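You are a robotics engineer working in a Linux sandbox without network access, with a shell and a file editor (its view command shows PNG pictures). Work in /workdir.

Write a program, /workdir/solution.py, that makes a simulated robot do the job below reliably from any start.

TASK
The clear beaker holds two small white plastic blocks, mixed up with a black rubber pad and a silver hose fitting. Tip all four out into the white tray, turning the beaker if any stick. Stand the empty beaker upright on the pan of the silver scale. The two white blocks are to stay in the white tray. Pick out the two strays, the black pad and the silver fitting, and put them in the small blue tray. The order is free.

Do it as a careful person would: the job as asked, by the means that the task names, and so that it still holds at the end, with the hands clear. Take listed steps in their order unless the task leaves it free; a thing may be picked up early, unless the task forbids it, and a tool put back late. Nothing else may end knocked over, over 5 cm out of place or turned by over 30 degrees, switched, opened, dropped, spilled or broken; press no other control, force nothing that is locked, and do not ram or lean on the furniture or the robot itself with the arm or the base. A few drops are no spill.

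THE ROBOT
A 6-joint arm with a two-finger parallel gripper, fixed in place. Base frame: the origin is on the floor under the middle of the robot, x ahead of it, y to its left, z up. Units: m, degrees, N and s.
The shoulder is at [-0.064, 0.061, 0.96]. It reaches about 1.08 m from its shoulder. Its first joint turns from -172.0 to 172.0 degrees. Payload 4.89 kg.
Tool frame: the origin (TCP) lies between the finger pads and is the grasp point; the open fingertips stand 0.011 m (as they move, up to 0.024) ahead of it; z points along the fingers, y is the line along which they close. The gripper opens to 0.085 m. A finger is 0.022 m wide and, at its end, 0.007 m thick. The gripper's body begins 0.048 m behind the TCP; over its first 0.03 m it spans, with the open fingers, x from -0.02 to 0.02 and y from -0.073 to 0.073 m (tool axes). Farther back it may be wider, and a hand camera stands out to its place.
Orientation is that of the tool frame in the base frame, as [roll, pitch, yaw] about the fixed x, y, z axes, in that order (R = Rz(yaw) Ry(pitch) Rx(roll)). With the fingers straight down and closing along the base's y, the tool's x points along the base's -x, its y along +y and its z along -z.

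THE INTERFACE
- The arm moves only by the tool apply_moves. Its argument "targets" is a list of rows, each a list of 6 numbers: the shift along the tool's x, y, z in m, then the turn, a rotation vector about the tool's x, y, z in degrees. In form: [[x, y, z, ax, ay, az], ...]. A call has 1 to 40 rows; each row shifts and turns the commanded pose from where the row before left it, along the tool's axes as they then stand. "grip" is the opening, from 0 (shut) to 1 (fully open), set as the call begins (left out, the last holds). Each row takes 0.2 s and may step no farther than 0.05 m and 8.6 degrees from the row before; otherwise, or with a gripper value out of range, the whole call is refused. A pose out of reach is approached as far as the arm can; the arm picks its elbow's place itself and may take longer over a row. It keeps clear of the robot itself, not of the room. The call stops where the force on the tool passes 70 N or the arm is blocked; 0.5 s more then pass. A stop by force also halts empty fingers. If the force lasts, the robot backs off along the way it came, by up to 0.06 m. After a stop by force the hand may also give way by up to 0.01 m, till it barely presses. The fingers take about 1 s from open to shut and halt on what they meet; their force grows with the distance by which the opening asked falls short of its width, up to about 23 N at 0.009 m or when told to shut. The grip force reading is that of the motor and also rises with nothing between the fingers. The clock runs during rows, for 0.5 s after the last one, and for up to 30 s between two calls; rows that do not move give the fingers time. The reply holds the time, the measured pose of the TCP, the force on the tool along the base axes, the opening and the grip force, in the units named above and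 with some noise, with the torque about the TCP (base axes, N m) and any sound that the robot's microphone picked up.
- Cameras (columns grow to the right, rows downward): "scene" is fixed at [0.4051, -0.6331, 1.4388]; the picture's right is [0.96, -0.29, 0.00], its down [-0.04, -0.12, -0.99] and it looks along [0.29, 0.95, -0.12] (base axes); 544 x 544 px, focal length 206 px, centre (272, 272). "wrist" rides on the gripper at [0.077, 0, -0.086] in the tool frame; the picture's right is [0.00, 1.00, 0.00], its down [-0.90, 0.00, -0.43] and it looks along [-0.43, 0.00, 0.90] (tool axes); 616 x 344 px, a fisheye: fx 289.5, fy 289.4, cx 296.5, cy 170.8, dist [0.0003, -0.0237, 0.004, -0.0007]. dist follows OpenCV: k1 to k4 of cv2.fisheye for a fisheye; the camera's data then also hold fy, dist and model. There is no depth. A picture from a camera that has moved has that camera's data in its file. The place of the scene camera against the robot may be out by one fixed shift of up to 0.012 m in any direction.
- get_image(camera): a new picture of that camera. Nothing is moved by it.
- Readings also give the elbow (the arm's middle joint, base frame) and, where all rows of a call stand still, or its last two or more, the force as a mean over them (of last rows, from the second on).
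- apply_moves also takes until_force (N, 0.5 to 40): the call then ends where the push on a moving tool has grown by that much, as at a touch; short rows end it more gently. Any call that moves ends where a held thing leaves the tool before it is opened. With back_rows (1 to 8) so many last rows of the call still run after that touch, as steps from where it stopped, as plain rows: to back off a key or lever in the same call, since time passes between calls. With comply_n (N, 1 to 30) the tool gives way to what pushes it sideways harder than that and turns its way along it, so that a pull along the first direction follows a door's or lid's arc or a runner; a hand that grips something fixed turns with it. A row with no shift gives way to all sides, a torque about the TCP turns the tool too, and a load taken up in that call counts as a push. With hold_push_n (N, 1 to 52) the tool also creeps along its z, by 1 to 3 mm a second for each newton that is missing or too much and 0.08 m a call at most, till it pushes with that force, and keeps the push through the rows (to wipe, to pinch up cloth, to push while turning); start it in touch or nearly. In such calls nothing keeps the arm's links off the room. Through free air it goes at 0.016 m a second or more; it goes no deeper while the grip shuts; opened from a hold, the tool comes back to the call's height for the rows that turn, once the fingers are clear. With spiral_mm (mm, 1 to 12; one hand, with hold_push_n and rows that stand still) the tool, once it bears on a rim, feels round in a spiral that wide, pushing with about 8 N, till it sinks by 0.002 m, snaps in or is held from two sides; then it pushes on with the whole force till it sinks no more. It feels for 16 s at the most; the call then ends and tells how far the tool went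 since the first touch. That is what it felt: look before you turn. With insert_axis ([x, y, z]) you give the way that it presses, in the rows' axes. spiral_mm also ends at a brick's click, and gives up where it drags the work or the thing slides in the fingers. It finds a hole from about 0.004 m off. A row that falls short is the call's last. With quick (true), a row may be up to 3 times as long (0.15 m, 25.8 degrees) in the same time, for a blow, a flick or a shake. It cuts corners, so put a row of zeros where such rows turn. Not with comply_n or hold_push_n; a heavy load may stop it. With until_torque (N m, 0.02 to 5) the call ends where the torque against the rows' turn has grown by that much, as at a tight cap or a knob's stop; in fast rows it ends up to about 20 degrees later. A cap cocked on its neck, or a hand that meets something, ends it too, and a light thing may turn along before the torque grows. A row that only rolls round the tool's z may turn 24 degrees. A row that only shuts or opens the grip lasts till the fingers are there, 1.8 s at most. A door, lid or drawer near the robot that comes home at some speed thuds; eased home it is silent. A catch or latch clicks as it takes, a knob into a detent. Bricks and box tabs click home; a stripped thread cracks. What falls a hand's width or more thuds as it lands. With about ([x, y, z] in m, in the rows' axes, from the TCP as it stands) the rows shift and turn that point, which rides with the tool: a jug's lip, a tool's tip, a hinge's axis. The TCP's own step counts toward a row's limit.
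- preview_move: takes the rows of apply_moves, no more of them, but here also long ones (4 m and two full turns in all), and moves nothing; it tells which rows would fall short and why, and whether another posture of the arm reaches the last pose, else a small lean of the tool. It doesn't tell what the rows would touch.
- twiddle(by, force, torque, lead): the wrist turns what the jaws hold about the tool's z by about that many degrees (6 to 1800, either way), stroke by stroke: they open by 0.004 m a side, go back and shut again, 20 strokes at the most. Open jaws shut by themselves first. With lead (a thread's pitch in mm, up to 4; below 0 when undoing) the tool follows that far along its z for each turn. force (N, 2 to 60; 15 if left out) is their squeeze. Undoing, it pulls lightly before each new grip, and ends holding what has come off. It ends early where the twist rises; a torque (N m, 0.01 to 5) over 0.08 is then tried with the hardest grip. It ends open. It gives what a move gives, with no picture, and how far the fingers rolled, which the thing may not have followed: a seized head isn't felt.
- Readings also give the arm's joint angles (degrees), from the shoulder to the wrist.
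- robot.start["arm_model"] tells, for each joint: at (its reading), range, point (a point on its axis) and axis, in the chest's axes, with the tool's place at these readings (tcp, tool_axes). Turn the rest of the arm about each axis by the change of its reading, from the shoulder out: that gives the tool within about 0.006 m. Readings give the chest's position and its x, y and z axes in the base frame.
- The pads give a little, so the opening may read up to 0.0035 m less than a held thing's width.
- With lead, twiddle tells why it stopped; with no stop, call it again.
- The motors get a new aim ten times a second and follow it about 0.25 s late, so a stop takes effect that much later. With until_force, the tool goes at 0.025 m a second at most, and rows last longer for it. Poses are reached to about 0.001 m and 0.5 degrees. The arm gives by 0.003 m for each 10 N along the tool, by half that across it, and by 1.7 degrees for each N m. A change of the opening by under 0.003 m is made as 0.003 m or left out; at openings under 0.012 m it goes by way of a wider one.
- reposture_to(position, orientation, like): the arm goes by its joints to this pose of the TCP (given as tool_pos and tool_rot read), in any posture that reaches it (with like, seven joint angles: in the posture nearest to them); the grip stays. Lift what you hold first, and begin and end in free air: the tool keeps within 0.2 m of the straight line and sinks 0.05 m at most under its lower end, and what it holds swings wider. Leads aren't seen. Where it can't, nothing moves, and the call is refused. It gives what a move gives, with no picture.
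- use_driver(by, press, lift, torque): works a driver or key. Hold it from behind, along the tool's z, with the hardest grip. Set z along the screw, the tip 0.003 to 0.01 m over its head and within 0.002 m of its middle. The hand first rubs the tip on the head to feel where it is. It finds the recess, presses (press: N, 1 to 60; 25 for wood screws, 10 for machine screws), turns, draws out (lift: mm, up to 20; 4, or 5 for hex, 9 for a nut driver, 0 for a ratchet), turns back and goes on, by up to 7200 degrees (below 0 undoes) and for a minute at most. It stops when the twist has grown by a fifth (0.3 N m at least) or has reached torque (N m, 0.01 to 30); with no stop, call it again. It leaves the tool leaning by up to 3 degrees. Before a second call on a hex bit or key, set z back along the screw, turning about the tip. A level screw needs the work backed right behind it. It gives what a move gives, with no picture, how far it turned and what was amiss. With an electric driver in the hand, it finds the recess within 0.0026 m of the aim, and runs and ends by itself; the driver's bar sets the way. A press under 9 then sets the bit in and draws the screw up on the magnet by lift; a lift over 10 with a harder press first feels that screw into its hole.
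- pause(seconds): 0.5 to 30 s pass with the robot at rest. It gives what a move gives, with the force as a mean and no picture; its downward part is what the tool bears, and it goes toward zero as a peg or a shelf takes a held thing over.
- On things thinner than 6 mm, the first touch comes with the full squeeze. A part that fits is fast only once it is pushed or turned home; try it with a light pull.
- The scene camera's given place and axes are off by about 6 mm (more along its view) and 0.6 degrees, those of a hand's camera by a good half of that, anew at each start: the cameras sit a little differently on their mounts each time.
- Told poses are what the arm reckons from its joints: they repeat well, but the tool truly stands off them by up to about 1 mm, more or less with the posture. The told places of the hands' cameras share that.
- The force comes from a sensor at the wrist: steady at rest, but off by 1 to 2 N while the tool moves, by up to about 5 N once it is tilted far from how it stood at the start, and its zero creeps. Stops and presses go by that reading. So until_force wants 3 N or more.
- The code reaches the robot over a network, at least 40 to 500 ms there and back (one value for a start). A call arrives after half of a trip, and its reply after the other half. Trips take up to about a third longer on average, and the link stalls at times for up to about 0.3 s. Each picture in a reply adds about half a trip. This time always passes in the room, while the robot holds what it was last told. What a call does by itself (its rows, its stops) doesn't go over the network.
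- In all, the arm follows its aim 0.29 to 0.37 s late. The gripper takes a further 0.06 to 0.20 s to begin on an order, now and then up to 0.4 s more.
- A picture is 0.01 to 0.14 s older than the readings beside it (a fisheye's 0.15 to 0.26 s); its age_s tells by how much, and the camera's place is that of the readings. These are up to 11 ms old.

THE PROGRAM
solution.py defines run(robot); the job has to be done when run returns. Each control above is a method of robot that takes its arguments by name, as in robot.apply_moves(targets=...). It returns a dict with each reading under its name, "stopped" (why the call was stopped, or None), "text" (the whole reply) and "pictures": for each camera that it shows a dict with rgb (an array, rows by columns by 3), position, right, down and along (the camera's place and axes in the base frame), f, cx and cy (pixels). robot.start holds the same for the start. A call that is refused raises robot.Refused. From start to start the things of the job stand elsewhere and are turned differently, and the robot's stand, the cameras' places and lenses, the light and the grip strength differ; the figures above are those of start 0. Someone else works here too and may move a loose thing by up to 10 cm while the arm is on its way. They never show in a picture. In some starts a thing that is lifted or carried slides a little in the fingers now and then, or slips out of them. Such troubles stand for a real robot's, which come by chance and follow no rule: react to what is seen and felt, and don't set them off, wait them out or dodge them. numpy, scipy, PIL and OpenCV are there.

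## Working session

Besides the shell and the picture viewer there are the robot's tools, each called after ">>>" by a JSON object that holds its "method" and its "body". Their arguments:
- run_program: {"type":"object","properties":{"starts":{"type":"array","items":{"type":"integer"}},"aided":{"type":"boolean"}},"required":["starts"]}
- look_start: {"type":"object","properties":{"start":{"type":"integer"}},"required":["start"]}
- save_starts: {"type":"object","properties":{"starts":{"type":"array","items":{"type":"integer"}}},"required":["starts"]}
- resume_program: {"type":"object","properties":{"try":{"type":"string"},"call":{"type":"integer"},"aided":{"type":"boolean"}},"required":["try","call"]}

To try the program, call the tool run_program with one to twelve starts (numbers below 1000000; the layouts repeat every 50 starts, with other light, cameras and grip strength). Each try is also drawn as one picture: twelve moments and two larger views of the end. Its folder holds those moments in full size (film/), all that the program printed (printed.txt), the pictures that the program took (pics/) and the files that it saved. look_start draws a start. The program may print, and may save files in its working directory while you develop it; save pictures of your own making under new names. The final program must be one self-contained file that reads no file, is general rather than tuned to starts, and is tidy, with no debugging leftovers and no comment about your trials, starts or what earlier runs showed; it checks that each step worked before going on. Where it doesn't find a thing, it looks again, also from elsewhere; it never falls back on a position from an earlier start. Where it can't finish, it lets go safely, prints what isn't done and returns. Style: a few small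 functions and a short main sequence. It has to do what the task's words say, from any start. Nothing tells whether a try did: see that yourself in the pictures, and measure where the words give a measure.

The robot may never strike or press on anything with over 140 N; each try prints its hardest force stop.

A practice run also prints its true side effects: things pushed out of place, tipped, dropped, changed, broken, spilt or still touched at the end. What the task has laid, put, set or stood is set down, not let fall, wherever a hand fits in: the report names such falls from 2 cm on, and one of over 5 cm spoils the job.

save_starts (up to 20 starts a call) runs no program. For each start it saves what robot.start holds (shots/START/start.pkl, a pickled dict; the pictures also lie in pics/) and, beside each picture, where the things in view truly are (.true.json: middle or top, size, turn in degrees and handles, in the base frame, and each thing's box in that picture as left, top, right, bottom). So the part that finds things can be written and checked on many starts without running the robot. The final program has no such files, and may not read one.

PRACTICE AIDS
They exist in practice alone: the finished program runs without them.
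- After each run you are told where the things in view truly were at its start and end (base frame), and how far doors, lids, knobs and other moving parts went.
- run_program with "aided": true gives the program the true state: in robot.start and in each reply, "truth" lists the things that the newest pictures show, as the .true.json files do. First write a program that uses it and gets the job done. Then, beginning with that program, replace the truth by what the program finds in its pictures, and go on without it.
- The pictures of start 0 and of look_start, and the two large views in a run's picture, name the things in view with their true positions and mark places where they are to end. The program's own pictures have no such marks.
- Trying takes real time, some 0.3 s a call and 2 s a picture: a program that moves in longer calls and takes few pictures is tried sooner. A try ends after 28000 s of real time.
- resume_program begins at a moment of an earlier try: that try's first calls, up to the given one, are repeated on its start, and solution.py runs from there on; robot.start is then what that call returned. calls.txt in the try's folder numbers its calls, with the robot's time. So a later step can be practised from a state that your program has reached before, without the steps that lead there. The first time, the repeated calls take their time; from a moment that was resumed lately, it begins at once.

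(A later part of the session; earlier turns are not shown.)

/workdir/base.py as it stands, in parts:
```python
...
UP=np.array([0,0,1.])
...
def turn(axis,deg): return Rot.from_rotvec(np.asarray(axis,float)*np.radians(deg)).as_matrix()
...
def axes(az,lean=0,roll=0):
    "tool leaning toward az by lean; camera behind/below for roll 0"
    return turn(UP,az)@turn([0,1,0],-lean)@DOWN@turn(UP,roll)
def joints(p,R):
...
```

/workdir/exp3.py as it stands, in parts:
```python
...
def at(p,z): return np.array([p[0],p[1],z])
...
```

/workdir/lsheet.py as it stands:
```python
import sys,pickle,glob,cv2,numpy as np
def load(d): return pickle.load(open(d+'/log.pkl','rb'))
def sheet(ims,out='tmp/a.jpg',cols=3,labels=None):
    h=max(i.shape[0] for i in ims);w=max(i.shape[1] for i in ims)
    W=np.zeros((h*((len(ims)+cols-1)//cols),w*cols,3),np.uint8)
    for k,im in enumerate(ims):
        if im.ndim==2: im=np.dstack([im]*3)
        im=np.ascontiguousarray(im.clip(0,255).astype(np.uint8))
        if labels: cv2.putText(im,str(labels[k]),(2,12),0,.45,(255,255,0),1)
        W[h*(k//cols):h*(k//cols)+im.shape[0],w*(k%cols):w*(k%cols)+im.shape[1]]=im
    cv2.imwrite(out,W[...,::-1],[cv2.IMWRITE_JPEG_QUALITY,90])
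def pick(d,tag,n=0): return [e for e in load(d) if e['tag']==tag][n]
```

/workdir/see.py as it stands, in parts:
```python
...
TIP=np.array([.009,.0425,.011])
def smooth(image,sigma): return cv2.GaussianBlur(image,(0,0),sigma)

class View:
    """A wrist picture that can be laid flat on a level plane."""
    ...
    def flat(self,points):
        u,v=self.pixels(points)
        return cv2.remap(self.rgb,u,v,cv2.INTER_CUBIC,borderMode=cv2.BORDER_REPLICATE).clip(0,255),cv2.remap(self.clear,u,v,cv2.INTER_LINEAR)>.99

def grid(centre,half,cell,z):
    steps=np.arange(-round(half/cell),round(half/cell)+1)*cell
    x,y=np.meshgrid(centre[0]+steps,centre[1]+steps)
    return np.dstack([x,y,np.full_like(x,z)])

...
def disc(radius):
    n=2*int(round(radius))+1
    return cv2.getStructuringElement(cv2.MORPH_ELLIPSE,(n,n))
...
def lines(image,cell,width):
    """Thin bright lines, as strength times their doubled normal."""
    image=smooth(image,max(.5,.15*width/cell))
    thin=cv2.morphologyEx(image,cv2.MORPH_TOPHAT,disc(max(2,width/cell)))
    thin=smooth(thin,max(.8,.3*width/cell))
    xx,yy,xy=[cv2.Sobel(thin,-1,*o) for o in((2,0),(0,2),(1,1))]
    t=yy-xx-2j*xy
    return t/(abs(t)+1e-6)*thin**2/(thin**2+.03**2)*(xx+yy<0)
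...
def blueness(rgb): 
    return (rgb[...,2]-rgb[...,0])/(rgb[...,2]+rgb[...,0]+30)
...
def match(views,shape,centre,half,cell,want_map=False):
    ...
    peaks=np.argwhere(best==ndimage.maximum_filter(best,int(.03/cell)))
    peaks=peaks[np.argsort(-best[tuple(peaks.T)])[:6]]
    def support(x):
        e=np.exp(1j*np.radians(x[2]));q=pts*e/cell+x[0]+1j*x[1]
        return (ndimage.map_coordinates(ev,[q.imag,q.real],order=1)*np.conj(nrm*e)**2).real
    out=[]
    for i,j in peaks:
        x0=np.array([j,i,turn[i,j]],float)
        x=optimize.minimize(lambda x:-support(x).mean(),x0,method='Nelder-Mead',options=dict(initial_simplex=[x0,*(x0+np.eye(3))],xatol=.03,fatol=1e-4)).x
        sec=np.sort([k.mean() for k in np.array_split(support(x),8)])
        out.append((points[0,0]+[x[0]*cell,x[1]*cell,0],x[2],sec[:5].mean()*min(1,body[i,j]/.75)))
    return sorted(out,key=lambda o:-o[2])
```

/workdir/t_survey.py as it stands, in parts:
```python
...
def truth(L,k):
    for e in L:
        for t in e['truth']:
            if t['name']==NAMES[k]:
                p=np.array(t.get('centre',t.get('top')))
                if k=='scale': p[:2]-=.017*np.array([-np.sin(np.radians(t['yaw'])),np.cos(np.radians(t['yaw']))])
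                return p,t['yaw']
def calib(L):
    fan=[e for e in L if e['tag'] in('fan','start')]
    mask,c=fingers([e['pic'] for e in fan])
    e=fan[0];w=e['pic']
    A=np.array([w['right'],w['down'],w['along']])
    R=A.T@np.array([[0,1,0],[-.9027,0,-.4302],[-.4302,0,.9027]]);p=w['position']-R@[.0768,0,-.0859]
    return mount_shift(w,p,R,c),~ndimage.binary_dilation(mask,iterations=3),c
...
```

View /workdir/tmp/a.jpg

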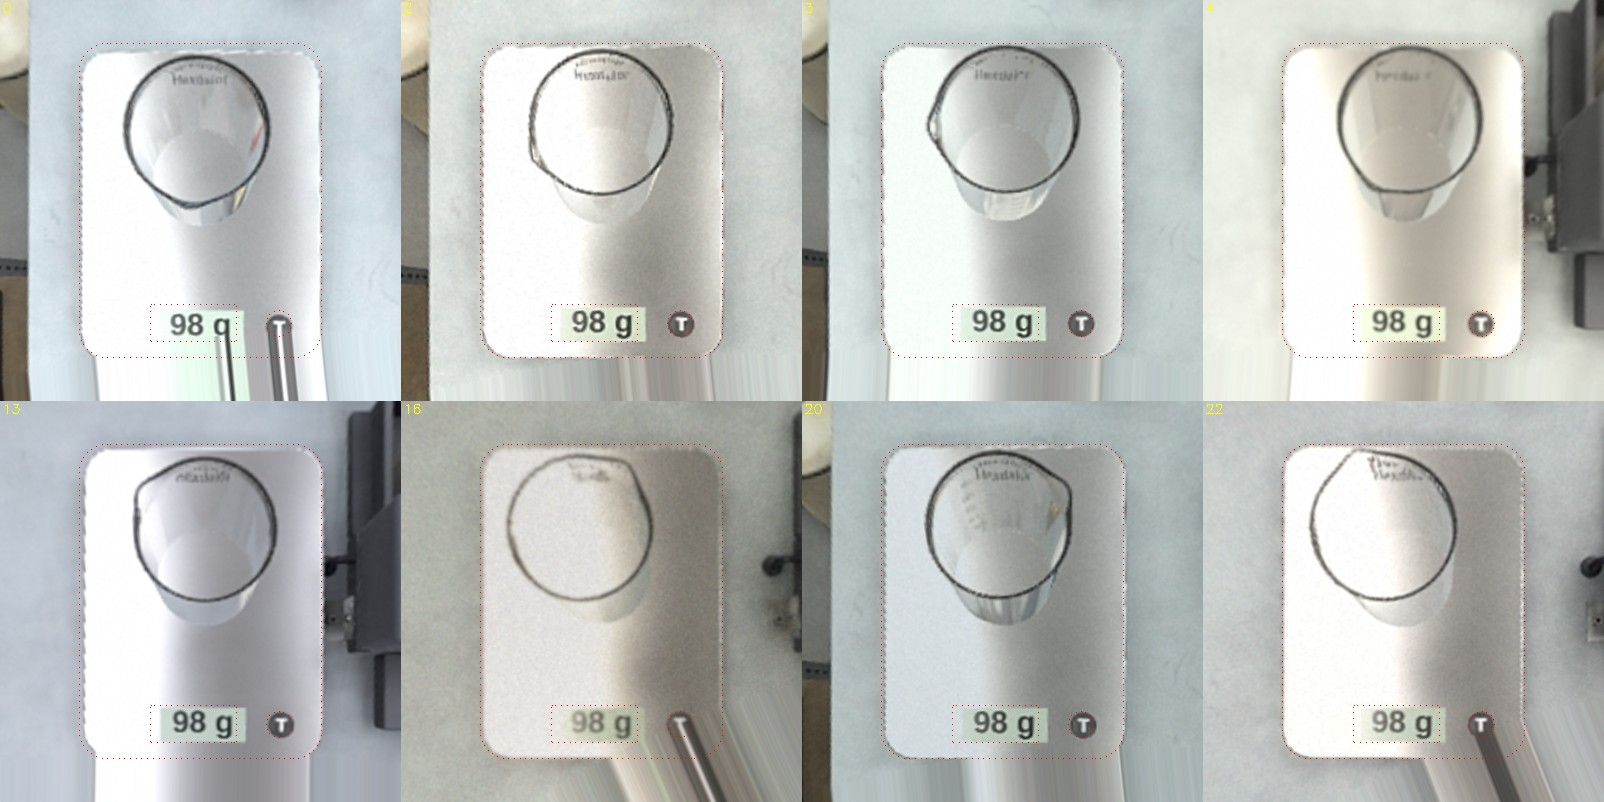

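```bash
cd /workdir && python - <<'E'
import pickle,json,numpy as np
for s in range(40):
    d=pickle.load(open(f'shots/{s}/start.pkl','rb'))
    th={}
    for c in ('scene','wrist'):
        for t in json.load(open(f'shots/{s}/pics/000_{c}.true.json'))['things']:
            th[t['name']]=t
    f=lambda p:f"{np.degrees(np.arctan2(p[1],p[0]-.06)):4.0f} {np.hypot(p[0]-.06,p[1]):.2f}"
    o=f"{s:2d} tool {f(d['tool_pos'])} z{d['tool_pos'][2]:.2f} y{d['tool_rot'][2]:.0f}"
    for k in ('lab beaker','weighing tray','spacer tray','bench scale pan'):
        if k in th:
            t=th[k]; o+=f" | {f(t.get('centre',t.get('top')))} {t['yaw']:4.0f}"
        else: o+=' |       -       '
    print(o)
E
```

```text
 0 tool   80 0.48 z1.20 y180 |   50 0.49   14 |   18 0.61  -90 |   -0 0.81  -43 |   51 0.74  -45
 1 tool  -20 0.49 z1.14 y-180 |   38 0.56   27 |    7 0.70   31 |   -5 0.88  -98 |   45 0.79  -45
 2 tool  -12 0.50 z1.16 y180 |   39 0.57  -36 |   10 0.77   53 |   -5 0.84 -164 |   50 0.78  -45
 3 tool   24 0.51 z1.12 y180 |   22 0.50  -81 |    0 0.70   34 |  -17 1.01 -131 |   43 0.71  -45
 4 tool   58 0.53 z1.19 y180 |   24 0.45  -36 |  -10 0.79   98 |  -19 0.99  -27 |   41 0.79  -45
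 5 tool   19 0.50 z1.18 y-180 |   20 0.51  141 |    1 0.57  127 |  -11 0.92   83 |   47 0.67  -45
 6 tool   27 0.42 z1.17 y180 |   40 0.49   44 |   17 0.52  157 |   -6 0.71  -76 |   51 0.73  -45
 7 tool   54 0.44 z1.21 y-180 |   13 0.70  -50 |  -11 0.83  -51 |  -17 0.98  -83 |   47 0.75  -45
 8 tool    3 0.43 z1.21 y180 |   36 0.46  -56 |   10 0.58   63 |  -18 0.91 -149 |   51 0.74  -45
 9 tool  -16 0.53 z1.11 y180 |    6 0.70  -22 |   -4 0.81  -63 |  -15 0.92  -90 |   41 0.79  -45
10 tool   29 0.44 z1.14 y-180 |   39 0.45 -170 |   -4 0.65  -80 |  -12 0.92 -176 |   47 0.74  -45
11 tool  -14 0.51 z1.16 y-180 |   11 0.64  175 |   -4 0.71   28 |  -15 1.00 -120 |   47 0.77  -45
12 tool   64 0.49 z1.21 y180 |   33 0.57  -23 |    4 0.65  -63 |  -10 0.90  155 |   53 0.74  -45
13 tool   24 0.50 z1.11 y-180 |    2 0.69 -120 |   11 0.78  -39 |  -13 1.03 -114 |   45 0.84  -45
14 tool   40 0.60 z1.11 y-180 |   28 0.58  -45 |    4 0.73   82 |  -17 1.00  -44 |   47 0.72  -45
15 tool   66 0.53 z1.17 y180 |   21 0.57 -142 |    7 0.62 -150 |   -2 0.92   49 |   50 0.79  -45
16 tool  -48 0.53 z1.16 y180 |    9 0.53  123 |  -31 0.57   68 |  -49 0.72   84 |   24 0.84  -90
17 tool  -16 0.52 z1.14 y-180 |   31 0.47 -160 |   11 0.56  -71 |  -13 0.96  -41 |   48 0.79  -45
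18 tool   12 0.50 z1.13 y-180 |   19 0.52   62 |   -2 0.68   24 |    4 0.84   54 |   47 0.79  -45
19 tool   61 0.50 z1.20 y-180 |   31 0.44  121 |   -6 0.74  -55 |   -1 0.90 -141 |   43 0.75  -45
20 tool   30 0.42 z1.14 y180 |   48 0.37  110 |    1 0.74 -140 |  -11 0.67 -163 |   51 0.68  -45
21 tool   34 0.42 z1.22 y-180 |   17 0.50   75 |   -2 0.79  -97 |   -8 0.95   45 |   40 0.79  -45
22 tool  -58 0.49 z1.11 y-180 |  -43 0.44  101 |  -75 0.58 -163 |  -88 0.81  125 |  -24 0.84 -135
23 tool   34 0.51 z1.21 y-180 |   18 0.65   22 |    6 0.77  -53 |   -3 0.93  -16 |   43 0.75  -45
24 tool   50 0.47 z1.19 y180 |   39 0.63   70 |   15 0.63  -23 |    6 0.85   66 |   64 0.85  -45
25 tool  -13 0.50 z1.18 y-180 |   28 0.53 -160 |   10 0.70   70 |   -0 0.88 -102 |   46 0.87  -45
26 tool   36 0.45 z1.20 y180 |   39 0.49  -65 |   11 0.77  -47 |   -5 0.95  176 |   47 0.84  -45
27 tool   33 0.53 z1.15 y-180 |   10 0.54  -90 |    0 0.67  -75 |  -11 0.89 -109 |   47 0.74  -45
28 tool   30 0.45 z1.19 y-180 |   21 0.68  -98 |    3 0.72 -148 |  -10 0.86   63 |   50 0.78  -45
29 tool   37 0.39 z1.15 y180 |    7 0.52  -65 |   -4 0.72  -76 |  -13 0.94   66 |   41 0.74  -45
30 tool  -13 0.47 z1.18 y180 |   22 0.55  -81 |    1 0.63  -19 |  -18 1.04 -148 |   46 0.74  -45
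31 tool  -12 0.58 z1.12 y-180 |   17 0.61  -72 |   -1 0.62 -132 |  -13 0.84   53 |   46 0.74  -45
32 tool  -11 0.50 z1.19 y-180 |   17 0.49 -131 |    5 0.59  -62 |   -7 0.84  -15 |   56 0.80  -45
33 tool   59 0.52 z1.12 y-180 |   39 0.53  -21 |    5 0.69   71 |    0 0.91   16 |   47 0.75  -45
34 tool   47 0.43 z1.18 y-180 |   10 0.62  145 |   -3 0.72 -121 |   -7 0.93   87 |   43 0.72  -45
35 tool  -17 0.49 z1.21 y180 |   14 0.54  -51 |    5 0.68  -45 |  -16 0.98  -44 |   49 0.79  -45
36 tool  -18 0.46 z1.19 y-180 |   30 0.56 -174 |   -4 0.80 -164 |   -7 0.99   22 |   43 0.84  -45
37 tool   30 0.52 z1.11 y180 |   17 0.48   70 |    4 0.77  -38 |  -15 1.01 -154 |   48 0.79  -45
38 tool   -3 0.52 z1.20 y-180 |   31 0.49   97 |   15 0.63   -9 |   -0 0.78  -57 |   53 0.79  -45
39 tool   38 0.39 z1.17 y180 |   26 0.65  111 |    8 0.72  -79 |    2 0.87   -7 |   43 0.75  -45
```

```bash
cd /workdir && python -c "
from t_survey import *
from base import turn,UP
import pickle
print({(round(pickle.load(open(f'shots/{s}/start.pkl','rb'))['chest position'][2],3)) for s in range(40)})
d=pickle.load(open('shots/0/start.pkl','rb'));np.set_printoptions(precision=3);print(d.keys());print(d['arm_model'])
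ims=[];lab=[]
for s in (0,2,3,4,13,16,20,22):
    L=load(f'runs/006_start{s}');sh,clear,c=calib(L)
    e=[e for e in L if e['tag']=='tray_lo'][0]
    T,ty=truth([e],'white');T[2]=.811
    g=grid([0,0],.08,.0004,0)
    P=g@turn(UP,ty).T+T
    im,_=View(e['pic'],sh,clear).flat(P)
    ims.append(im[::-1]);lab.append(s)
sheet(ims,'tmp/a.jpg',4,lab)
"
```

```text
{0.96}
dict_keys(['stopped', 'text', 't', 'tool_pos', 'tool_rot', 'ft_force', 'torque', 'width', 'finger_force', 'joint angles', 'elbow', 'chest position', 'chest axes', 'pictures', 'arm_model'])
{'at': [63.72, -3.17, 0.0, 85.16, 81.98, 89.97, 63.73], 'range': [[-170.0, 170.0], [-95.0, 112.0], [0.0, 0.0], [2.0, 164.0], [-66.0, 273.0], [-170.0, 170.0], [-175.0, 175.0]], 'point': [[0.06, 0.0, 0.0], [-0.0637, 0.0611, 0.0], [-0.0637, 0.0611, 0.0], [0.0433, -0.018, 0.4244], [0.2152, 0.3301, 0.479], [0.1013, 0.3863, 0.479], [0.1455, 0.476, 0.3789]], 'axis': [[0.0, 0.0, 1.0], [-0.8966, 0.4427, 0.0], [0.0, 0.0, 0.0], [-0.8966, 0.4427, 0.0], [0.8966, -0.4427, 0.0], [-0.4427, -0.8966, 0.0003], [-0.0005, 0.0, -1.0]], 'slides': [False, False, False, False, False, False, False], 'tcp': [0.1455, 0.476, 0.2369], 'tool_axes': [[-1.0, 0.0001, 0.0005], [0.0001, 1.0, 0.0], [-0.0005, 0.0, -1.0]]}
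```

View /workdir/tmp/a.jpg

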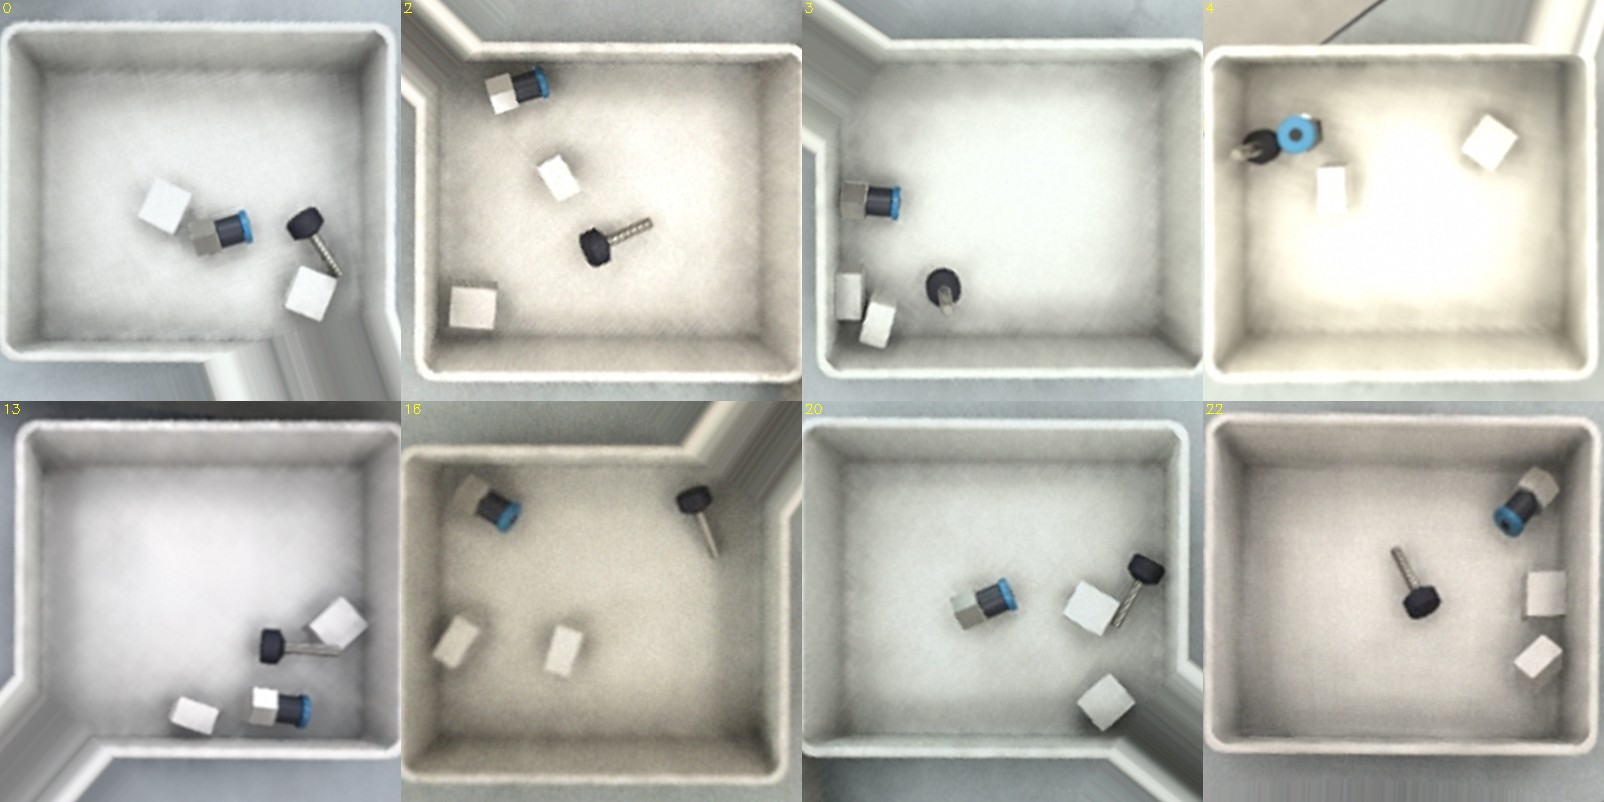

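```bash
cd /workdir
cat > t_parts.py <<'E'
from t_survey import *
from base import turn,UP
CELL=.0005
def masks(rgb):
    light=smooth(rgb.mean(2),1)
    floor=cv2.medianBlur(light.astype(np.uint8),101).astype(np.float32)
    tint=np.median(rgb,(0,1));bal=smooth(rgb*tint.mean()/tint,1)
    blue=blueness(bal)>.2
    dark=(light<.5*floor)|blue
    L=np.log(light+20)
    e=ndimage.gaussian_gradient_magnitude(L,.8)
    e=e-cv2.morphologyEx(e,cv2.MORPH_OPEN,disc(5))
    top=cv2.morphologyEx(L,cv2.MORPH_TOPHAT,disc(20))
    return dark,blue,e,top
if __name__=='__main__':
  ims=[];lab=[]
  for s in (0,3,4,16,20):
    L=load(f'runs/006_start{s}');sh,clear,c=calib(L)
    e=[e for e in L if e['tag']=='tray_hi'][0]
    T,ty=truth([e],'white');T[2]=.811
    P=grid([0,0],.075,CELL,0)@turn(UP,ty).T+T
    im,_=View(e['pic'],sh,clear).flat(P)
    d,b,e,t=masks(im)
    ims+=[im,d*128+b*127,e*10000,t*1500];lab+=[s]*4
  sheet(ims,'tmp/a.jpg',4,lab)
E
python t_parts.py
```

```text
(no output)
```

View /workdir/tmp/a.jpg

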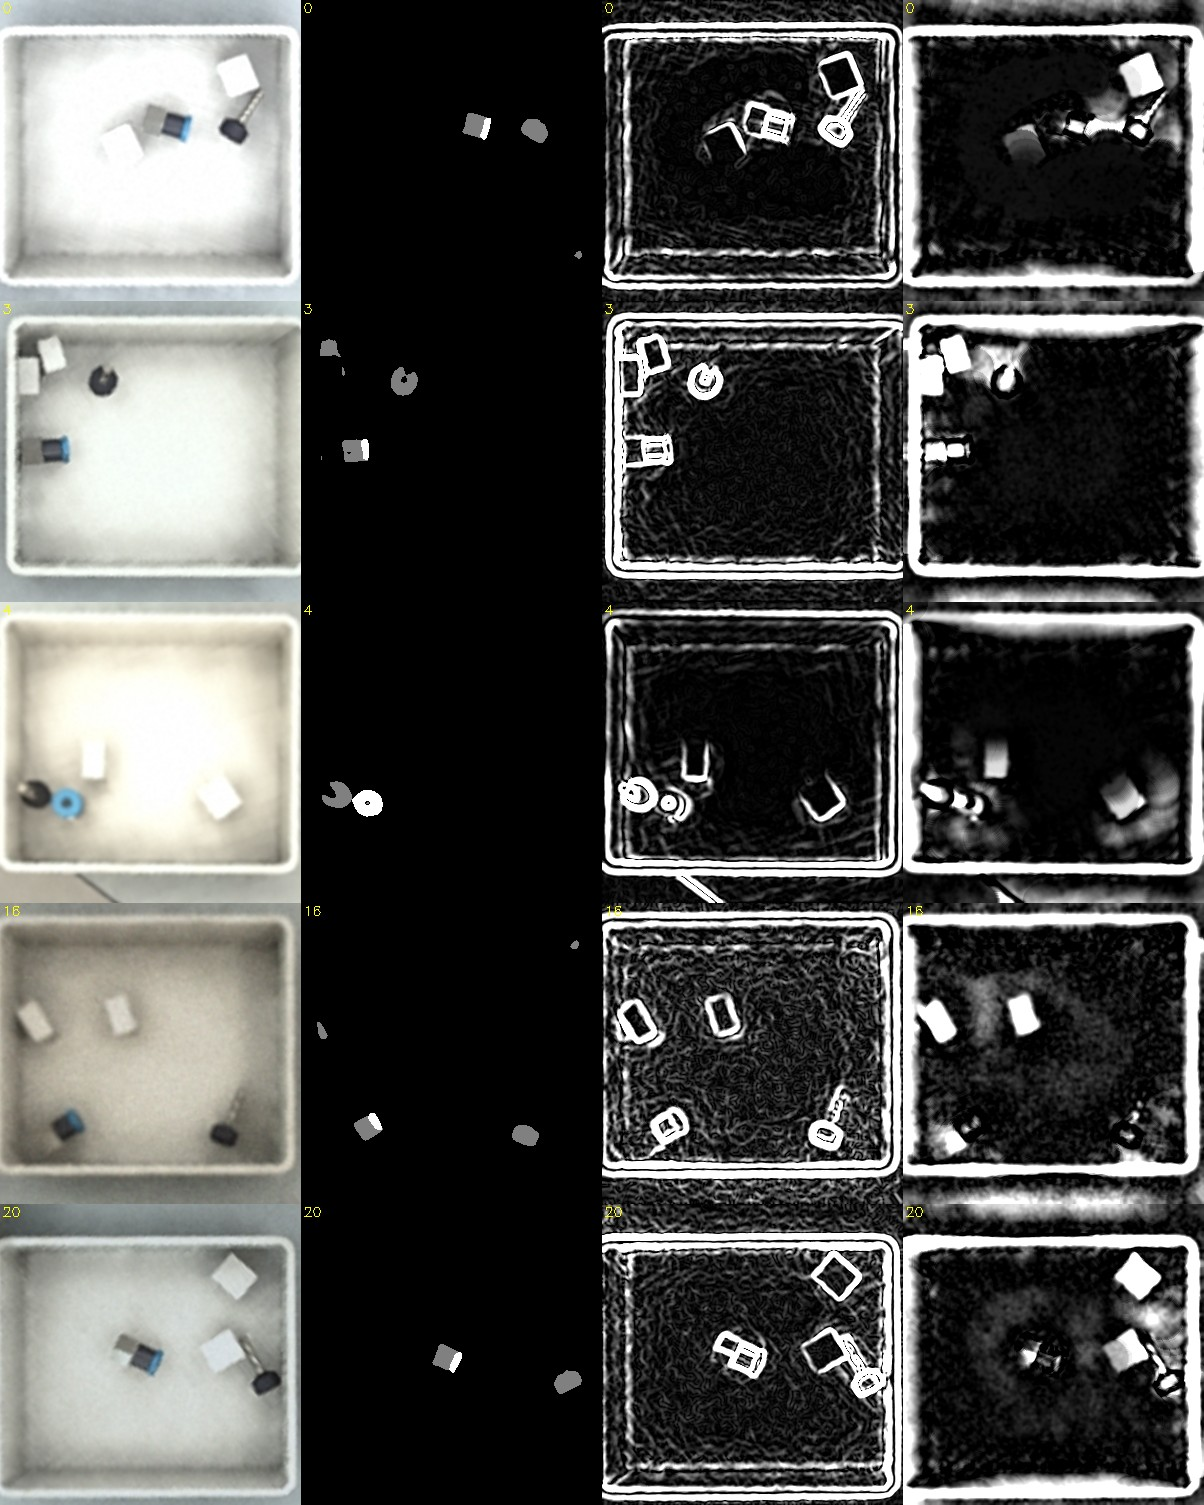

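```bash
cd /workdir && python -c "
from t_survey import *
from base import *
ims=[];lab=[]
for s in (0,2,3,4,13,16,20,22):
    L=load(f'runs/006_start{s}');o=f'{s}'
    for e in L:
        if e['tag'] in('shut','lift','tray_held','pour100','pour135','tray_after','scale_held','scale_low'):
            b=[t for t in e['truth'] if t['name']=='lab beaker']
            if not b: continue
            b=b[0];c=e['R'].T@(np.array(b['centre'])-e['p'])*1000
            want=np.degrees(np.arccos((e['R']@[-np.sin(np.radians(55)),0,-np.cos(np.radians(55))])[2]))
            o+=f' | {c[0]:.0f},{c[2]:.0f} {b[\"tilt\"]-want:.0f}'
            if s in(3,13,22) and e['tag'] in('shut','lift','pour135'): ims.append(e['pic']['rgb'][:,100:500]);lab.append(f'{s} {e[\"tag\"]}')
            if s in(3,13,22) and e['tag'] in('scale_low',): ims.append(e['pic']['rgb'][:,100:500]);lab.append(f'{s} {e[\"tag\"]}')
    print(o)
sheet(ims,'tmp/a.jpg',4,lab)
"
```

```text
0 | 14,14 -0 | 13,13 -0 | 14,13 -0 | 14,13 0 | 14,13 -0 | 14,13 -0 | 13,13 0 | 14,13 -1
2 | 13,13 0 | 13,14 0 | 13,14 -0 | 12,13 -0 | 12,13 0 | 12,14 -2 | 12,13 -2 | 13,13 3
3 | 13,14 -0 | 12,14 0 | 13,15 -0 | 13,15 0 | 12,14 -0 | 13,14 0 | 11,16 -4 | 11,16 4
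4 | 13,14 -0 | 13,14 -0 | 13,13 -0 | 13,13 0 | 14,12 -0 | 13,13 0 | 12,13 -0 | 12,14 -0
13 | 12,14 -0 | 12,14 1 | 12,13 -0 | 12,13 0 | 13,13 -0 | 11,14 -4 | 11,15 -4 | 10,14 4
16 | 13,14 -0 | 48,40 1 | 49,40 1 | 49,40 0 | 49,40 -0 | 49,41 -0 | 48,40 -1 | 49,40 0 | 41,34 -2
20 | 13,14 -0 | 13,14 1 | 12,14 -0 | 13,14 0 | 12,14 -0 | 13,14 -0 | 13,14 -0 | 13,14 -0
22 | 13,14 -0 | 13,14 -0 | 13,14 -0 | 13,14 0 | 13,14 -0 | 13,14 -0 | 13,14 -0 | 13,15 -0
```

View /workdir/tmp/a.jpg

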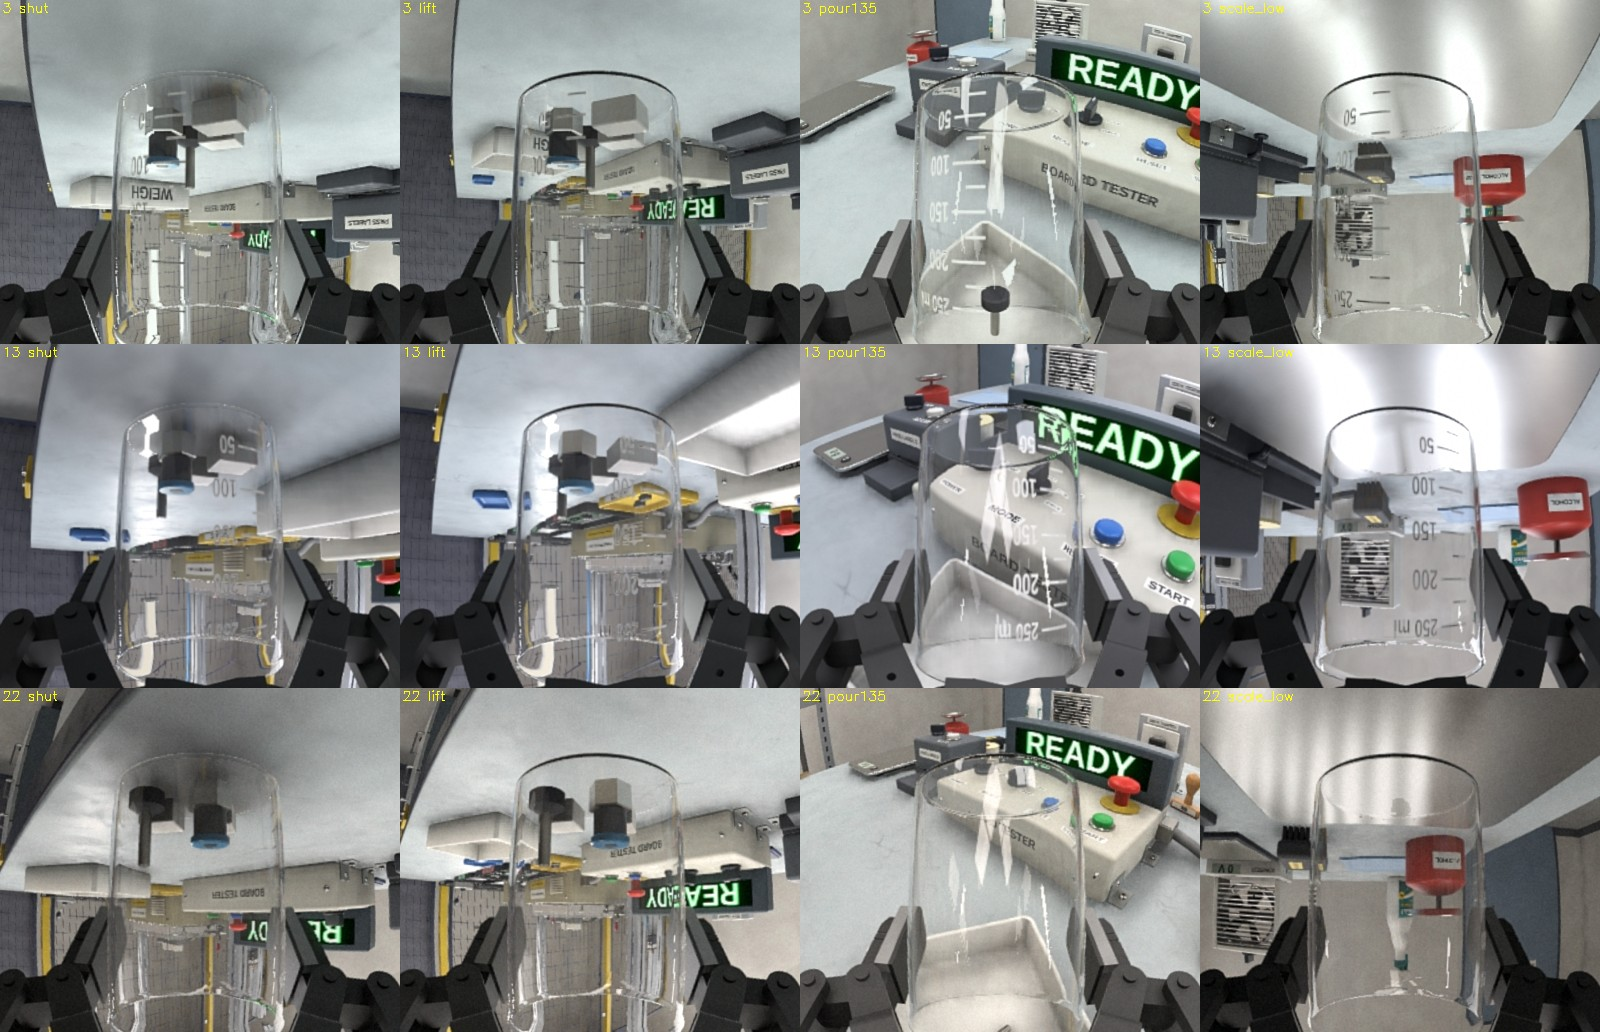

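```bash
mkdir -p /workdir/src && cd /workdir && cat > src/a_arm.py <<'E'
"""Tip a beaker out into the white tray, stand it on the scale and move the two strays to the blue tray.

Spots on the bench are complex numbers x + iy in the base frame; lengths are in m, angles in degrees.
"""
from collections import namedtuple

import cv2
import numpy as np
from scipy import ndimage, optimize
from scipy.spatial.transform import Rotation

BENCH = 0.8
PAN = BENCH + 0.018
TRAY_FLOOR = BENCH + 0.004
OPEN = 0.085
CAMERA = (0.0768, 0, -0.0859)

# The tool leans from straight down toward its heading; at roll 0 the camera trails behind it.
Pose = namedtuple("Pose", "spot z heading lean roll", defaults=(0, 0))


class Trouble(Exception):
    """A step did not work."""


def cis(angle):
    return np.exp(1j * np.radians(angle))


def wrap(angle, period=360):
    return (angle + period / 2) % period - period / 2


def frame(pose):
    turn = Rotation.from_euler("ZYZ", [pose.heading, 180 - pose.lean, pose.roll], degrees=True)
    return np.array([pose.spot.real, pose.spot.imag, pose.z]), turn


def placing(point, pose):
    """The tool pose that brings a point of the tool frame, not the TCP, to the pose's place."""
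    x, y, z = frame(pose)[1].apply(point)
    return pose._replace(spot=pose.spot - complex(x, y), z=pose.z - z)


def raised(pose, height):
    return pose._replace(z=pose.z + height)


# ---------------------------------------------------------------- moving

class Arm:
    def __init__(self, robot):
        self.robot, self.reading = robot, robot.start
        self.column = complex(*robot.start["arm_model"]["point"][0][:2])
        self.shoulder = robot.start["chest position"][2]
        (x, y, z), joints = robot.start["tool_pos"], robot.start["joint angles"]
        heading = self.bearing(complex(x, y))
        self.pose = Pose(complex(x, y), z, heading, 0, heading + joints[-1] - joints[0])

    @property
    def width(self):
        return self.reading["width"]

    def measured(self):
        return np.array(self.reading["tool_pos"]), Rotation.from_euler("xyz", self.reading["tool_rot"], degrees=True)

    def bearing(self, spot):
        return np.angle(spot - self.column, deg=True)

    def radius(self, spot):
        return abs(spot - self.column)

    def least_lean(self, poses):
        """The first of these poses at which the arm is not stretched straight."""
        for pose in poses:
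            wrist = placing((0, 0, 0.242), pose)
            if np.hypot(self.radius(wrist.spot) - 0.1, wrist.z - self.shoulder) < 0.8:
                return pose
        raise Trouble("it is out of reach")

    def path(self, poses, pace):
        """Small steps through the poses, on arcs round the robot's column."""
        def polar(pose):
            return np.array([self.radius(pose.spot), self.bearing(pose.spot), *pose[1:]])
        steps = [self.pose]
        for pose in poses:
            a, b = polar(steps[-1]), polar(pose)
            d = abs(b - a)
            length = np.linalg.norm([d[0], max(a[0], b[0]) * np.radians(d[1]), d[2]])
            count = int(max(length / 0.04, d[3:].sum() / 7.5) / pace) + 1
            steps += [Pose(self.column + r * cis(t), *rest) for r, t, *rest in np.linspace(a, b, count + 1)[1:]]
        return steps

    def follow(self, steps, **options):
        """Runs the steps and tells whether the tool got to the last one."""
        frames = [self.measured(), *map(frame, steps)]
        rows = [[*r.inv().apply(q - p).tolist(), *(r.inv() * s).as_rotvec(degrees=True).tolist()]
                for (p, r), (q, s) in zip(frames, frames[1:])]
        for first in range(0, len(rows), 40):
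            self.reading = self.robot.apply_moves(targets=rows[first:first + 40], **options)
            if self.reading["stopped"]:
                break
        position, turn = self.measured()
        misses = [np.linalg.norm(p - position) + 0.3 * (turn.inv() * r).magnitude() for p, r in frames[1:]]
        arrived = not self.reading["stopped"] and misses[-1] < 0.015
        nearest = steps[int(np.argmin(misses))]
        self.pose = steps[-1] if arrived else nearest._replace(spot=complex(*position[:2]), z=position[2])
        return arrived

    def go(self, *poses, pace=1.0):
        if not self.follow(self.path(poses, pace)):
            raise Trouble(self.reading["stopped"] or "the arm fell short")

    def feel(self, pose, pace=0.07):
        """Creeps toward the pose; False if a touch ended the move."""
        return self.follow(self.path([pose], pace), until_force=4)

    def travel(self, pose, height=0.97):
        """Up to a clear height, across and down."""
        self.go(*(p._replace(z=max(p.z, height)) for p in (self.pose, pose)), pose)

    def grip(self, width):
        self.reading = self.robot.apply_moves(targets=[[0] * 6], grip=float(np.clip(width / OPEN, 0, 1)))

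    def picture(self):
        self.reading = self.robot.apply_moves(targets=[[0] * 6])
        return self.robot.get_image(camera="wrist")["pictures"]["wrist"]
E
cat > src/b_see.py <<'E'


# ---------------------------------------------------------------- seeing

def smooth(image, sigma):
    return cv2.GaussianBlur(image, (0, 0), sigma)


def disc(radius):
    size = 2 * round(radius) + 1
    return cv2.getStructuringElement(cv2.MORPH_ELLIPSE, (size, size))


class View:
    """A picture of the hand camera; shift corrects the camera's place, clear marks the usable pixels."""

    def __init__(self, picture, shift, clear=None):
        self.lens, self.rgb, self.clear = picture, picture["rgb"].astype(np.float32), clear
        self.axes = np.array([picture["right"], picture["down"], picture["along"]])
        self.origin = np.array(picture["position"]) + shift @ self.axes

    def pixels(self, points):
        x, y, z = np.moveaxis((points - self.origin) @ self.axes.T, -1, 0)
        r = np.hypot(x, y) + 1e-9
        angle = np.arctan2(r, z)
        scale = angle * np.polyval([*self.lens["dist"][::-1], 1], np.minimum(angle, 1.5) ** 2) / r
        return np.float32([self.lens["cx"] + self.lens["f"] * scale * x, self.lens["cy"] + self.lens["fy"] * scale * y])

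    def flat(self, points):
        """The colours at a grid of points, and which of the points are in view."""
        u, v = self.pixels(points)
        rgb = cv2.remap(self.rgb, u, v, cv2.INTER_CUBIC, borderMode=cv2.BORDER_REPLICATE).clip(0, 255)
        return rgb, cv2.remap(np.float32(self.clear), u, v, cv2.INTER_LINEAR) > 0.99


def finger_mask(light):
    dark = ndimage.binary_opening(light < 0.6 * np.median(light[150:190, 150:450]), iterations=2)
    labels = ndimage.label(dark)[0]
    return ndimage.binary_fill_holes(dark & np.isin(labels, labels[-1]))


def fingertip(light, mask, columns):
    """The pixel of a fingertip's inner corner; the columns run outward over that finger."""
    def fall(profile):
        drops = np.maximum(-np.diff(profile), 0) ** 2 + 1e-9
        return np.average(np.arange(len(drops)) + 0.5, weights=drops)
    light, mask = light[:, columns], mask[:, columns]
    top = np.argmax(mask.sum(1) >= 8)
    row = top - 5 + fall(light[top - 5:top + 6, np.flatnonzero(mask[top + 1])[2:-2]].mean(1))
    rows = np.arange(top + 4, top + 22)
    inner = [k - 4 + fall(light[r, k - 4:k + 5]) for r, k in zip(rows, np.argmax(mask[rows], 1))]
    return columns[0] + (columns[1] - columns[0]) * np.polyval(np.polyfit(rows, inner, 1), row), row


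def calibrate(pictures, position, turn):
    """The camera's shift on its mount and its free pixels, from the open fingers in these pictures."""
    light = smooth(np.float32(np.max([p["rgb"].mean(2) for p in pictures], 0)), 0.7)
    mask = finger_mask(light)
    middle = round(pictures[-1]["cx"])
    seen = np.transpose([fingertip(light, mask, middle + side * np.arange(60, 140)) for side in (-1, 1)])
    tips = position + turn.apply([[0.009, -OPEN / 2, 0.011], [0.009, OPEN / 2, 0.011]])
    fit = optimize.least_squares(lambda s: np.float64(View(pictures[-1], s - 0.1).pixels(tips) - seen).ravel(),
                                 np.full(3, 0.1), diff_step=1e-3)
    return fit.x - 0.1, ~ndimage.binary_dilation(mask, iterations=3)
E
cat > src/c_shapes.py <<'E'


# Features of a flattened picture. Those with a direction are complex numbers along the normal;
# where its sign means nothing, the normal is squared.

def shade(rgb):
    return np.log(rgb.mean(2) + 20)


def blueness(rgb):
    return (rgb[..., 2] - rgb[..., 0]) / (rgb[..., 2] + rgb[..., 0] + 30)


def slope(image, cell, faint):
    image = smooth(image, max(0.8, 0.0007 / cell))
    rise = (cv2.Sobel(image, -1, 1, 0) + 1j * cv2.Sobel(image, -1, 0, 1)) / 8
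    return rise / np.hypot(abs(rise), faint)


def lines(image, cell, width):
    """Bright lines up to this wide."""
    image = smooth(image, max(0.5, 0.15 * width / cell))
    thin = cv2.morphologyEx(image, cv2.MORPH_TOPHAT, disc(max(2, width / cell)))
    thin = smooth(thin, max(0.8, 0.3 * width / cell))
    xx, yy, xy = (cv2.Sobel(thin, -1, *order) for order in ((2, 0), (0, 2), (1, 1)))
    normal = yy - xx - 2j * xy
    return normal / (abs(normal) + 1e-6) * thin ** 2 / (thin ** 2 + 0.03 ** 2) * (xx + yy < 0)


def patches(image, cell, width, low, high):
    """Patches up to this wide, from 0 where they stand out by low to 1 where they do by high."""
    image = smooth(image, max(0.6, 0.0005 / cell))
    size = 2 * round(width / cell / 2) + 1
    return np.clip((cv2.morphologyEx(image, cv2.MORPH_TOPHAT, np.ones((size, size))) - low) / (high - low), 0, 1)


FEATURES = {  # name: (power of the normal, function of the picture and its cell size)
    "pale": (0, lambda rgb, cell: (rgb.min(2) > 70) & (np.ptp(rgb, axis=2) < 0.3 * rgb.max(2))),
    "blue": (0, lambda rgb, cell: (blueness(rgb) > 0.18) & (rgb[..., 2] > 100)),
    "black": (0, lambda rgb, cell: patches(-shade(rgb), cell, 0.024, 0.3, 0.8)),
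    "collar": (0, lambda rgb, cell: patches(blueness(rgb), cell, 0.016, 0.1, 0.25)),
    "button": (0, lambda rgb, cell: patches(-shade(rgb), cell, 0.024, 0.05, 0.3)),
    "display": (0, lambda rgb, cell: patches((2 * rgb[..., 1] + 60) / (rgb[..., 0] + rgb[..., 2] + 60), cell, 0.04, 0.02, 0.05)),
    "rise": (1, lambda rgb, cell: slope(shade(rgb), cell, 0.006)),
    "edge": (2, lambda rgb, cell: slope(shade(rgb), cell, 0.012) ** 2),
    "blue edge": (1, lambda rgb, cell: slope(blueness(rgb), cell, 0.02)),
    "dark line": (2, lambda rgb, cell: lines(-shade(rgb), cell, 0.004)),
    "bright line": (2, lambda rgb, cell: lines(shade(rgb), cell, 0.005)),
}


def outline(length, width, radius, centre=0):
    """Points round a rectangle with rounded corners, and their inward normals."""
    a, b, points, normals = length / 2 - radius, width / 2 - radius, [], []
    for k, corner in enumerate([a + 1j * b, -a + 1j * b, -a - 1j * b, a - 1j * b]):
        arc = cis(90 * (k + np.linspace(0, 1, int(radius / 0.0007) + 1, endpoint=False)))
        side, out = np.arange(0, 2 * (a, b)[k % 2], 0.001), 1j ** (k + 1)
        points += [corner + radius * arc, corner + out * (radius + 1j * side)]
        normals += [-arc, np.full(len(side), -out)]
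    return centre + np.concatenate(points), np.concatenate(normals)


def area(length, width, radius=0, centre=0):
    """Points that fill a rectangle with rounded corners; their normals mean nothing."""
    step = max(0.001, min(length, width) / 16)
    x, y = np.meshgrid(*(np.linspace(step - size, size - step, round(size / step)) / 2 for size in (length, width)))
    inside = np.hypot(np.maximum(abs(x) - length / 2 + radius, 0), np.maximum(abs(y) - width / 2 + radius, 0)) <= radius
    return centre + (x + 1j * y)[inside], np.ones(inside.sum())


# A shape lies at a height over its ground, looks the same again after a turn by its period, and shows
# each of its cues: (feature, points, normals, the mean support that counts as full).
Shape = namedtuple("Shape", "name height period cues")
Found = namedtuple("Found", "spot yaw score shape")

BEAKER = Shape("beaker", 0.094, 1, [
    ("dark line", *outline(0.069, 0.069, 0.0345), 1), ("pale", *area(0.069, 0.069, 0.0345), 0.6)])
WHITE_TRAY = Shape("white tray", 0.035, 180, [
    ("bright line", *outline(0.136, 0.116, 0.008), 1), ("pale", *area(0.136, 0.116), 0.75)])
BLUE_TRAY = Shape("blue tray", 0.012, 180, [
    ("blue edge", *outline(0.06, 0.1, 0.008), 1), ("blue", *area(0.06, 0.1), 0.6)])
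SCALE = Shape("scale", 0.018, 360, [
    ("edge", *outline(0.167, 0.217, 0.018), 1), ("pale", *area(0.167, 0.217), 0.75),
    ("display", *area(0.06, 0.024, 0, -0.086j), 0.5), ("button", *area(0.016, 0.016, 0.008, 0.055 - 0.086j), 0.5)])


def evidence(views, features, centre, count, cell, z):
    """Feature maps of a level square round the centre, each point taken from its nearest views."""
    steps = np.arange(-count, count + 1) * cell
    x, y = np.meshgrid(centre.real + steps, centre.imag + steps)
    points = np.dstack([x, y, np.full_like(x, z)])
    sums, weights = dict.fromkeys(features, 0), 1e-9
    for view in views:
        rgb, seen = view.flat(points)
        weight = ndimage.minimum_filter(seen, 5) / np.sum((points - view.origin) ** 2, -1) ** 6
        weights = weights + weight
        for name in features:
            sums[name] = sums[name] + weight * FEATURES[name][1](rgb, cell)
    return x + 1j * y, {name: np.complex64(sums[name] / weights) for name in features}


def turned(cue, yaw, cell):
    feature, points, normals, full = cue
    return points * cis(yaw) / cell, (normals * cis(yaw)) ** FEATURES[feature][0] / (len(points) * full)


def score_map(maps, shape, yaw, cell, margin):
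    score = 1
    for cue in shape.cues:
        offsets, weights = turned(cue, yaw, cell)
        kernel = np.zeros((2 * margin + 1, 2 * margin + 1), np.complex64)
        np.add.at(kernel, (np.int32(offsets.imag + margin + 0.5), np.int32(offsets.real + margin + 0.5)), weights)
        support = sum(cv2.filter2D(part(maps[cue[0]]).copy(), -1, smooth(part(kernel).copy(), 0.6))
                      for part in (np.real, np.imag) if part(kernel).any())
        score = score * np.clip(support, 0, 1)
    return score


def refine(maps, shape, column, row, yaw, cell):
    """The best pose near this one (in cells and degrees), and its score."""
    def misfit(pose):
        score = 1
        for cue in shape.cues:
            offsets, weights = turned(cue, pose[2], cell)
            values = ndimage.map_coordinates(maps[cue[0]], [pose[1] + offsets.imag, pose[0] + offsets.real], order=1)
            score *= np.clip(np.vdot(weights, values).real, 0, 1)
        return -score
    start = np.array([column, row, yaw], float)
    fit = optimize.minimize(misfit, start, method="Nelder-Mead",
                            options={"initial_simplex": [start, *(start + np.diag([1, 1, 2]))], "xatol": 0.05})
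    return *fit.x, -fit.fun


def match(views, shape, centre, radius, cell, ground=BENCH):
    """The likeliest places of a shape within the radius round the centre, the best first."""
    size = max(abs(cue[1]).max() for cue in shape.cues)
    margin = int(size / cell) + 3
    spots, maps = evidence(views, {cue[0] for cue in shape.cues}, centre, int(radius / cell) + margin, cell,
                           ground + shape.height)
    best, yaws = np.zeros(spots.shape), np.zeros(spots.shape)
    for yaw in np.arange(0, shape.period, np.clip(0.4 / size, 3, 12)):
        score = score_map(maps, shape, yaw, cell, margin) * (abs(spots - centre) < radius)
        yaws[score > best], best = yaw, np.maximum(best, score)
    peaks = sorted(np.argwhere((best == ndimage.maximum_filter(best, margin)) & (best > 0)), key=lambda p: -best[tuple(p)])
    fits = [refine(maps, shape, column, row, yaws[row, column], cell) for row, column in peaks[:6]]
    return sorted((Found(spots[0, 0] + cell * complex(x, y), yaw, score, shape) for x, y, yaw, score in fits),
                  key=lambda found: -found.score)
E
cat > dev.py <<'E'
import glob,sys,time,pickle
for f in sorted(glob.glob('/workdir/src/[a-z]_*.py')): exec(compile(open(f).read(),f,'exec'))
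from lsheet import *
np.set_printoptions(precision=1,suppress=True,linewidth=170)
NAMES={'beaker':'lab beaker','white tray':'weighing tray','blue tray':'spacer tray','scale':'bench scale pan','pad':'spare clamp pad','fitting':'hose fitting','block':'guide block'}
def truths(e,k):
    out=[]
    for t in e['truth']:
        if t['name']==NAMES[k] and (k=='scale' or 'centre' in t):
            p=t.get('centre',t.get('top'));s=complex(p[0],p[1])
            if k=='scale': s-=.017j*cis(t['yaw'])
            out.append((s,t['yaw'],p[2],t.get('tilt')))
    return out
def truth(L,k):
    for e in L:
        t=truths(e,k)
        if t: return t[0]
def calib(L):
    fan=[e for e in L if e['tag'] in('fan','start')]
    w=fan[-1]['pic'];A=np.array([w['right'],w['down'],w['along']])
    R=A.T@np.array([[0,1,0],[-.9027,0,-.4302],[-.4302,0,.9027]]);p=w['position']-R@[.0768,0,-.0859]
    return calibrate([e['pic'] for e in fan],p,Rotation.from_matrix(R))
E
cat > t_survey2.py <<'E'
from dev import *
cv2.setNumThreads(1)
names=sys.argv[1].split(',')
for d in sys.argv[2:]:
    L=load(d);sh,clear=calib(L)
    views=[View(e['pic'],sh,clear) for e in L if e['tag']=='fan']
    o=f'{d[-7:]} ';t0=time.time()
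    for shape in (BEAKER,WHITE_TRAY,BLUE_TRAY,SCALE):
        if shape.name[:2] not in names: continue
        c=match(views,shape,.06+0j,1.12,.003)
        T=truth(L,shape.name)[0]
        good=[(x.score,abs(x.spot-T)) for x in c if abs(x.spot-T)<.03]+[(0,0)];bad=[x for x in c if abs(x.spot-T)>=.03]
        o+=f'| {shape.name[:2]} e{good[0][1]*1000:.0f} s{good[0][0]:.2f} f{bad[0].score:.2f} r{abs(bad[0].spot-.06):.2f} '
    print(o,round(time.time()-t0),flush=True)
E
(python t_survey2.py be,wh,bl,sc runs/006_start{0,2,3,4} & python t_survey2.py be,wh,bl,sc runs/006_start{13,16,20,22}; wait)
```

```text
_start0 | be e4 s0.69 f0.42 r0.97 | wh e5 s0.47 f0.27 r0.92 | bl e9 s0.93 f0.45 r1.06 | sc e9 s0.77 f0.60 r1.06  27
start13 | be e6 s0.71 f0.39 r1.03 | wh e8 s0.40 f0.29 r1.10 | bl e10 s0.78 f0.37 r1.11 | sc e6 s0.75 f0.47 r0.90  27
start16 | be e1 s0.79 f0.32 r0.82 | wh e1 s0.73 f0.23 r0.69 | bl e4 s0.94 f0.02 r0.77 | sc e5 s0.80 f0.47 r1.01  26
_start2 | be e3 s0.66 f0.42 r0.80 | wh e3 s0.45 f0.33 r1.02 | bl e3 s0.81 f0.41 r1.19 | sc e5 s0.69 f0.64 r1.12  27
start20 | be e4 s0.45 f0.33 r0.86 | wh e6 s0.42 f0.30 r0.94 | bl e6 s0.88 f0.42 r1.05 | sc e4 s0.67 f0.64 r1.03  26
_start3 | be e2 s0.75 f0.45 r0.84 | wh e2 s0.53 f0.34 r0.90 | bl e9 s0.92 f0.38 r0.90 | sc e2 s0.67 f0.68 r1.09  27
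start22 | be e2 s0.68 f0.41 r0.80 | wh e1 s0.67 f0.30 r1.11 | bl e9 s0.92 f0.03 r0.80 | sc e1 s0.80 f0.60 r0.98  28
_start4 | be e2 s0.66 f0.39 r0.83 | wh e1 s0.25 f0.32 r1.04 | bl e5 s0.89 f0.40 r0.99 | sc e4 s0.76 f0.57 r1.08  27
```

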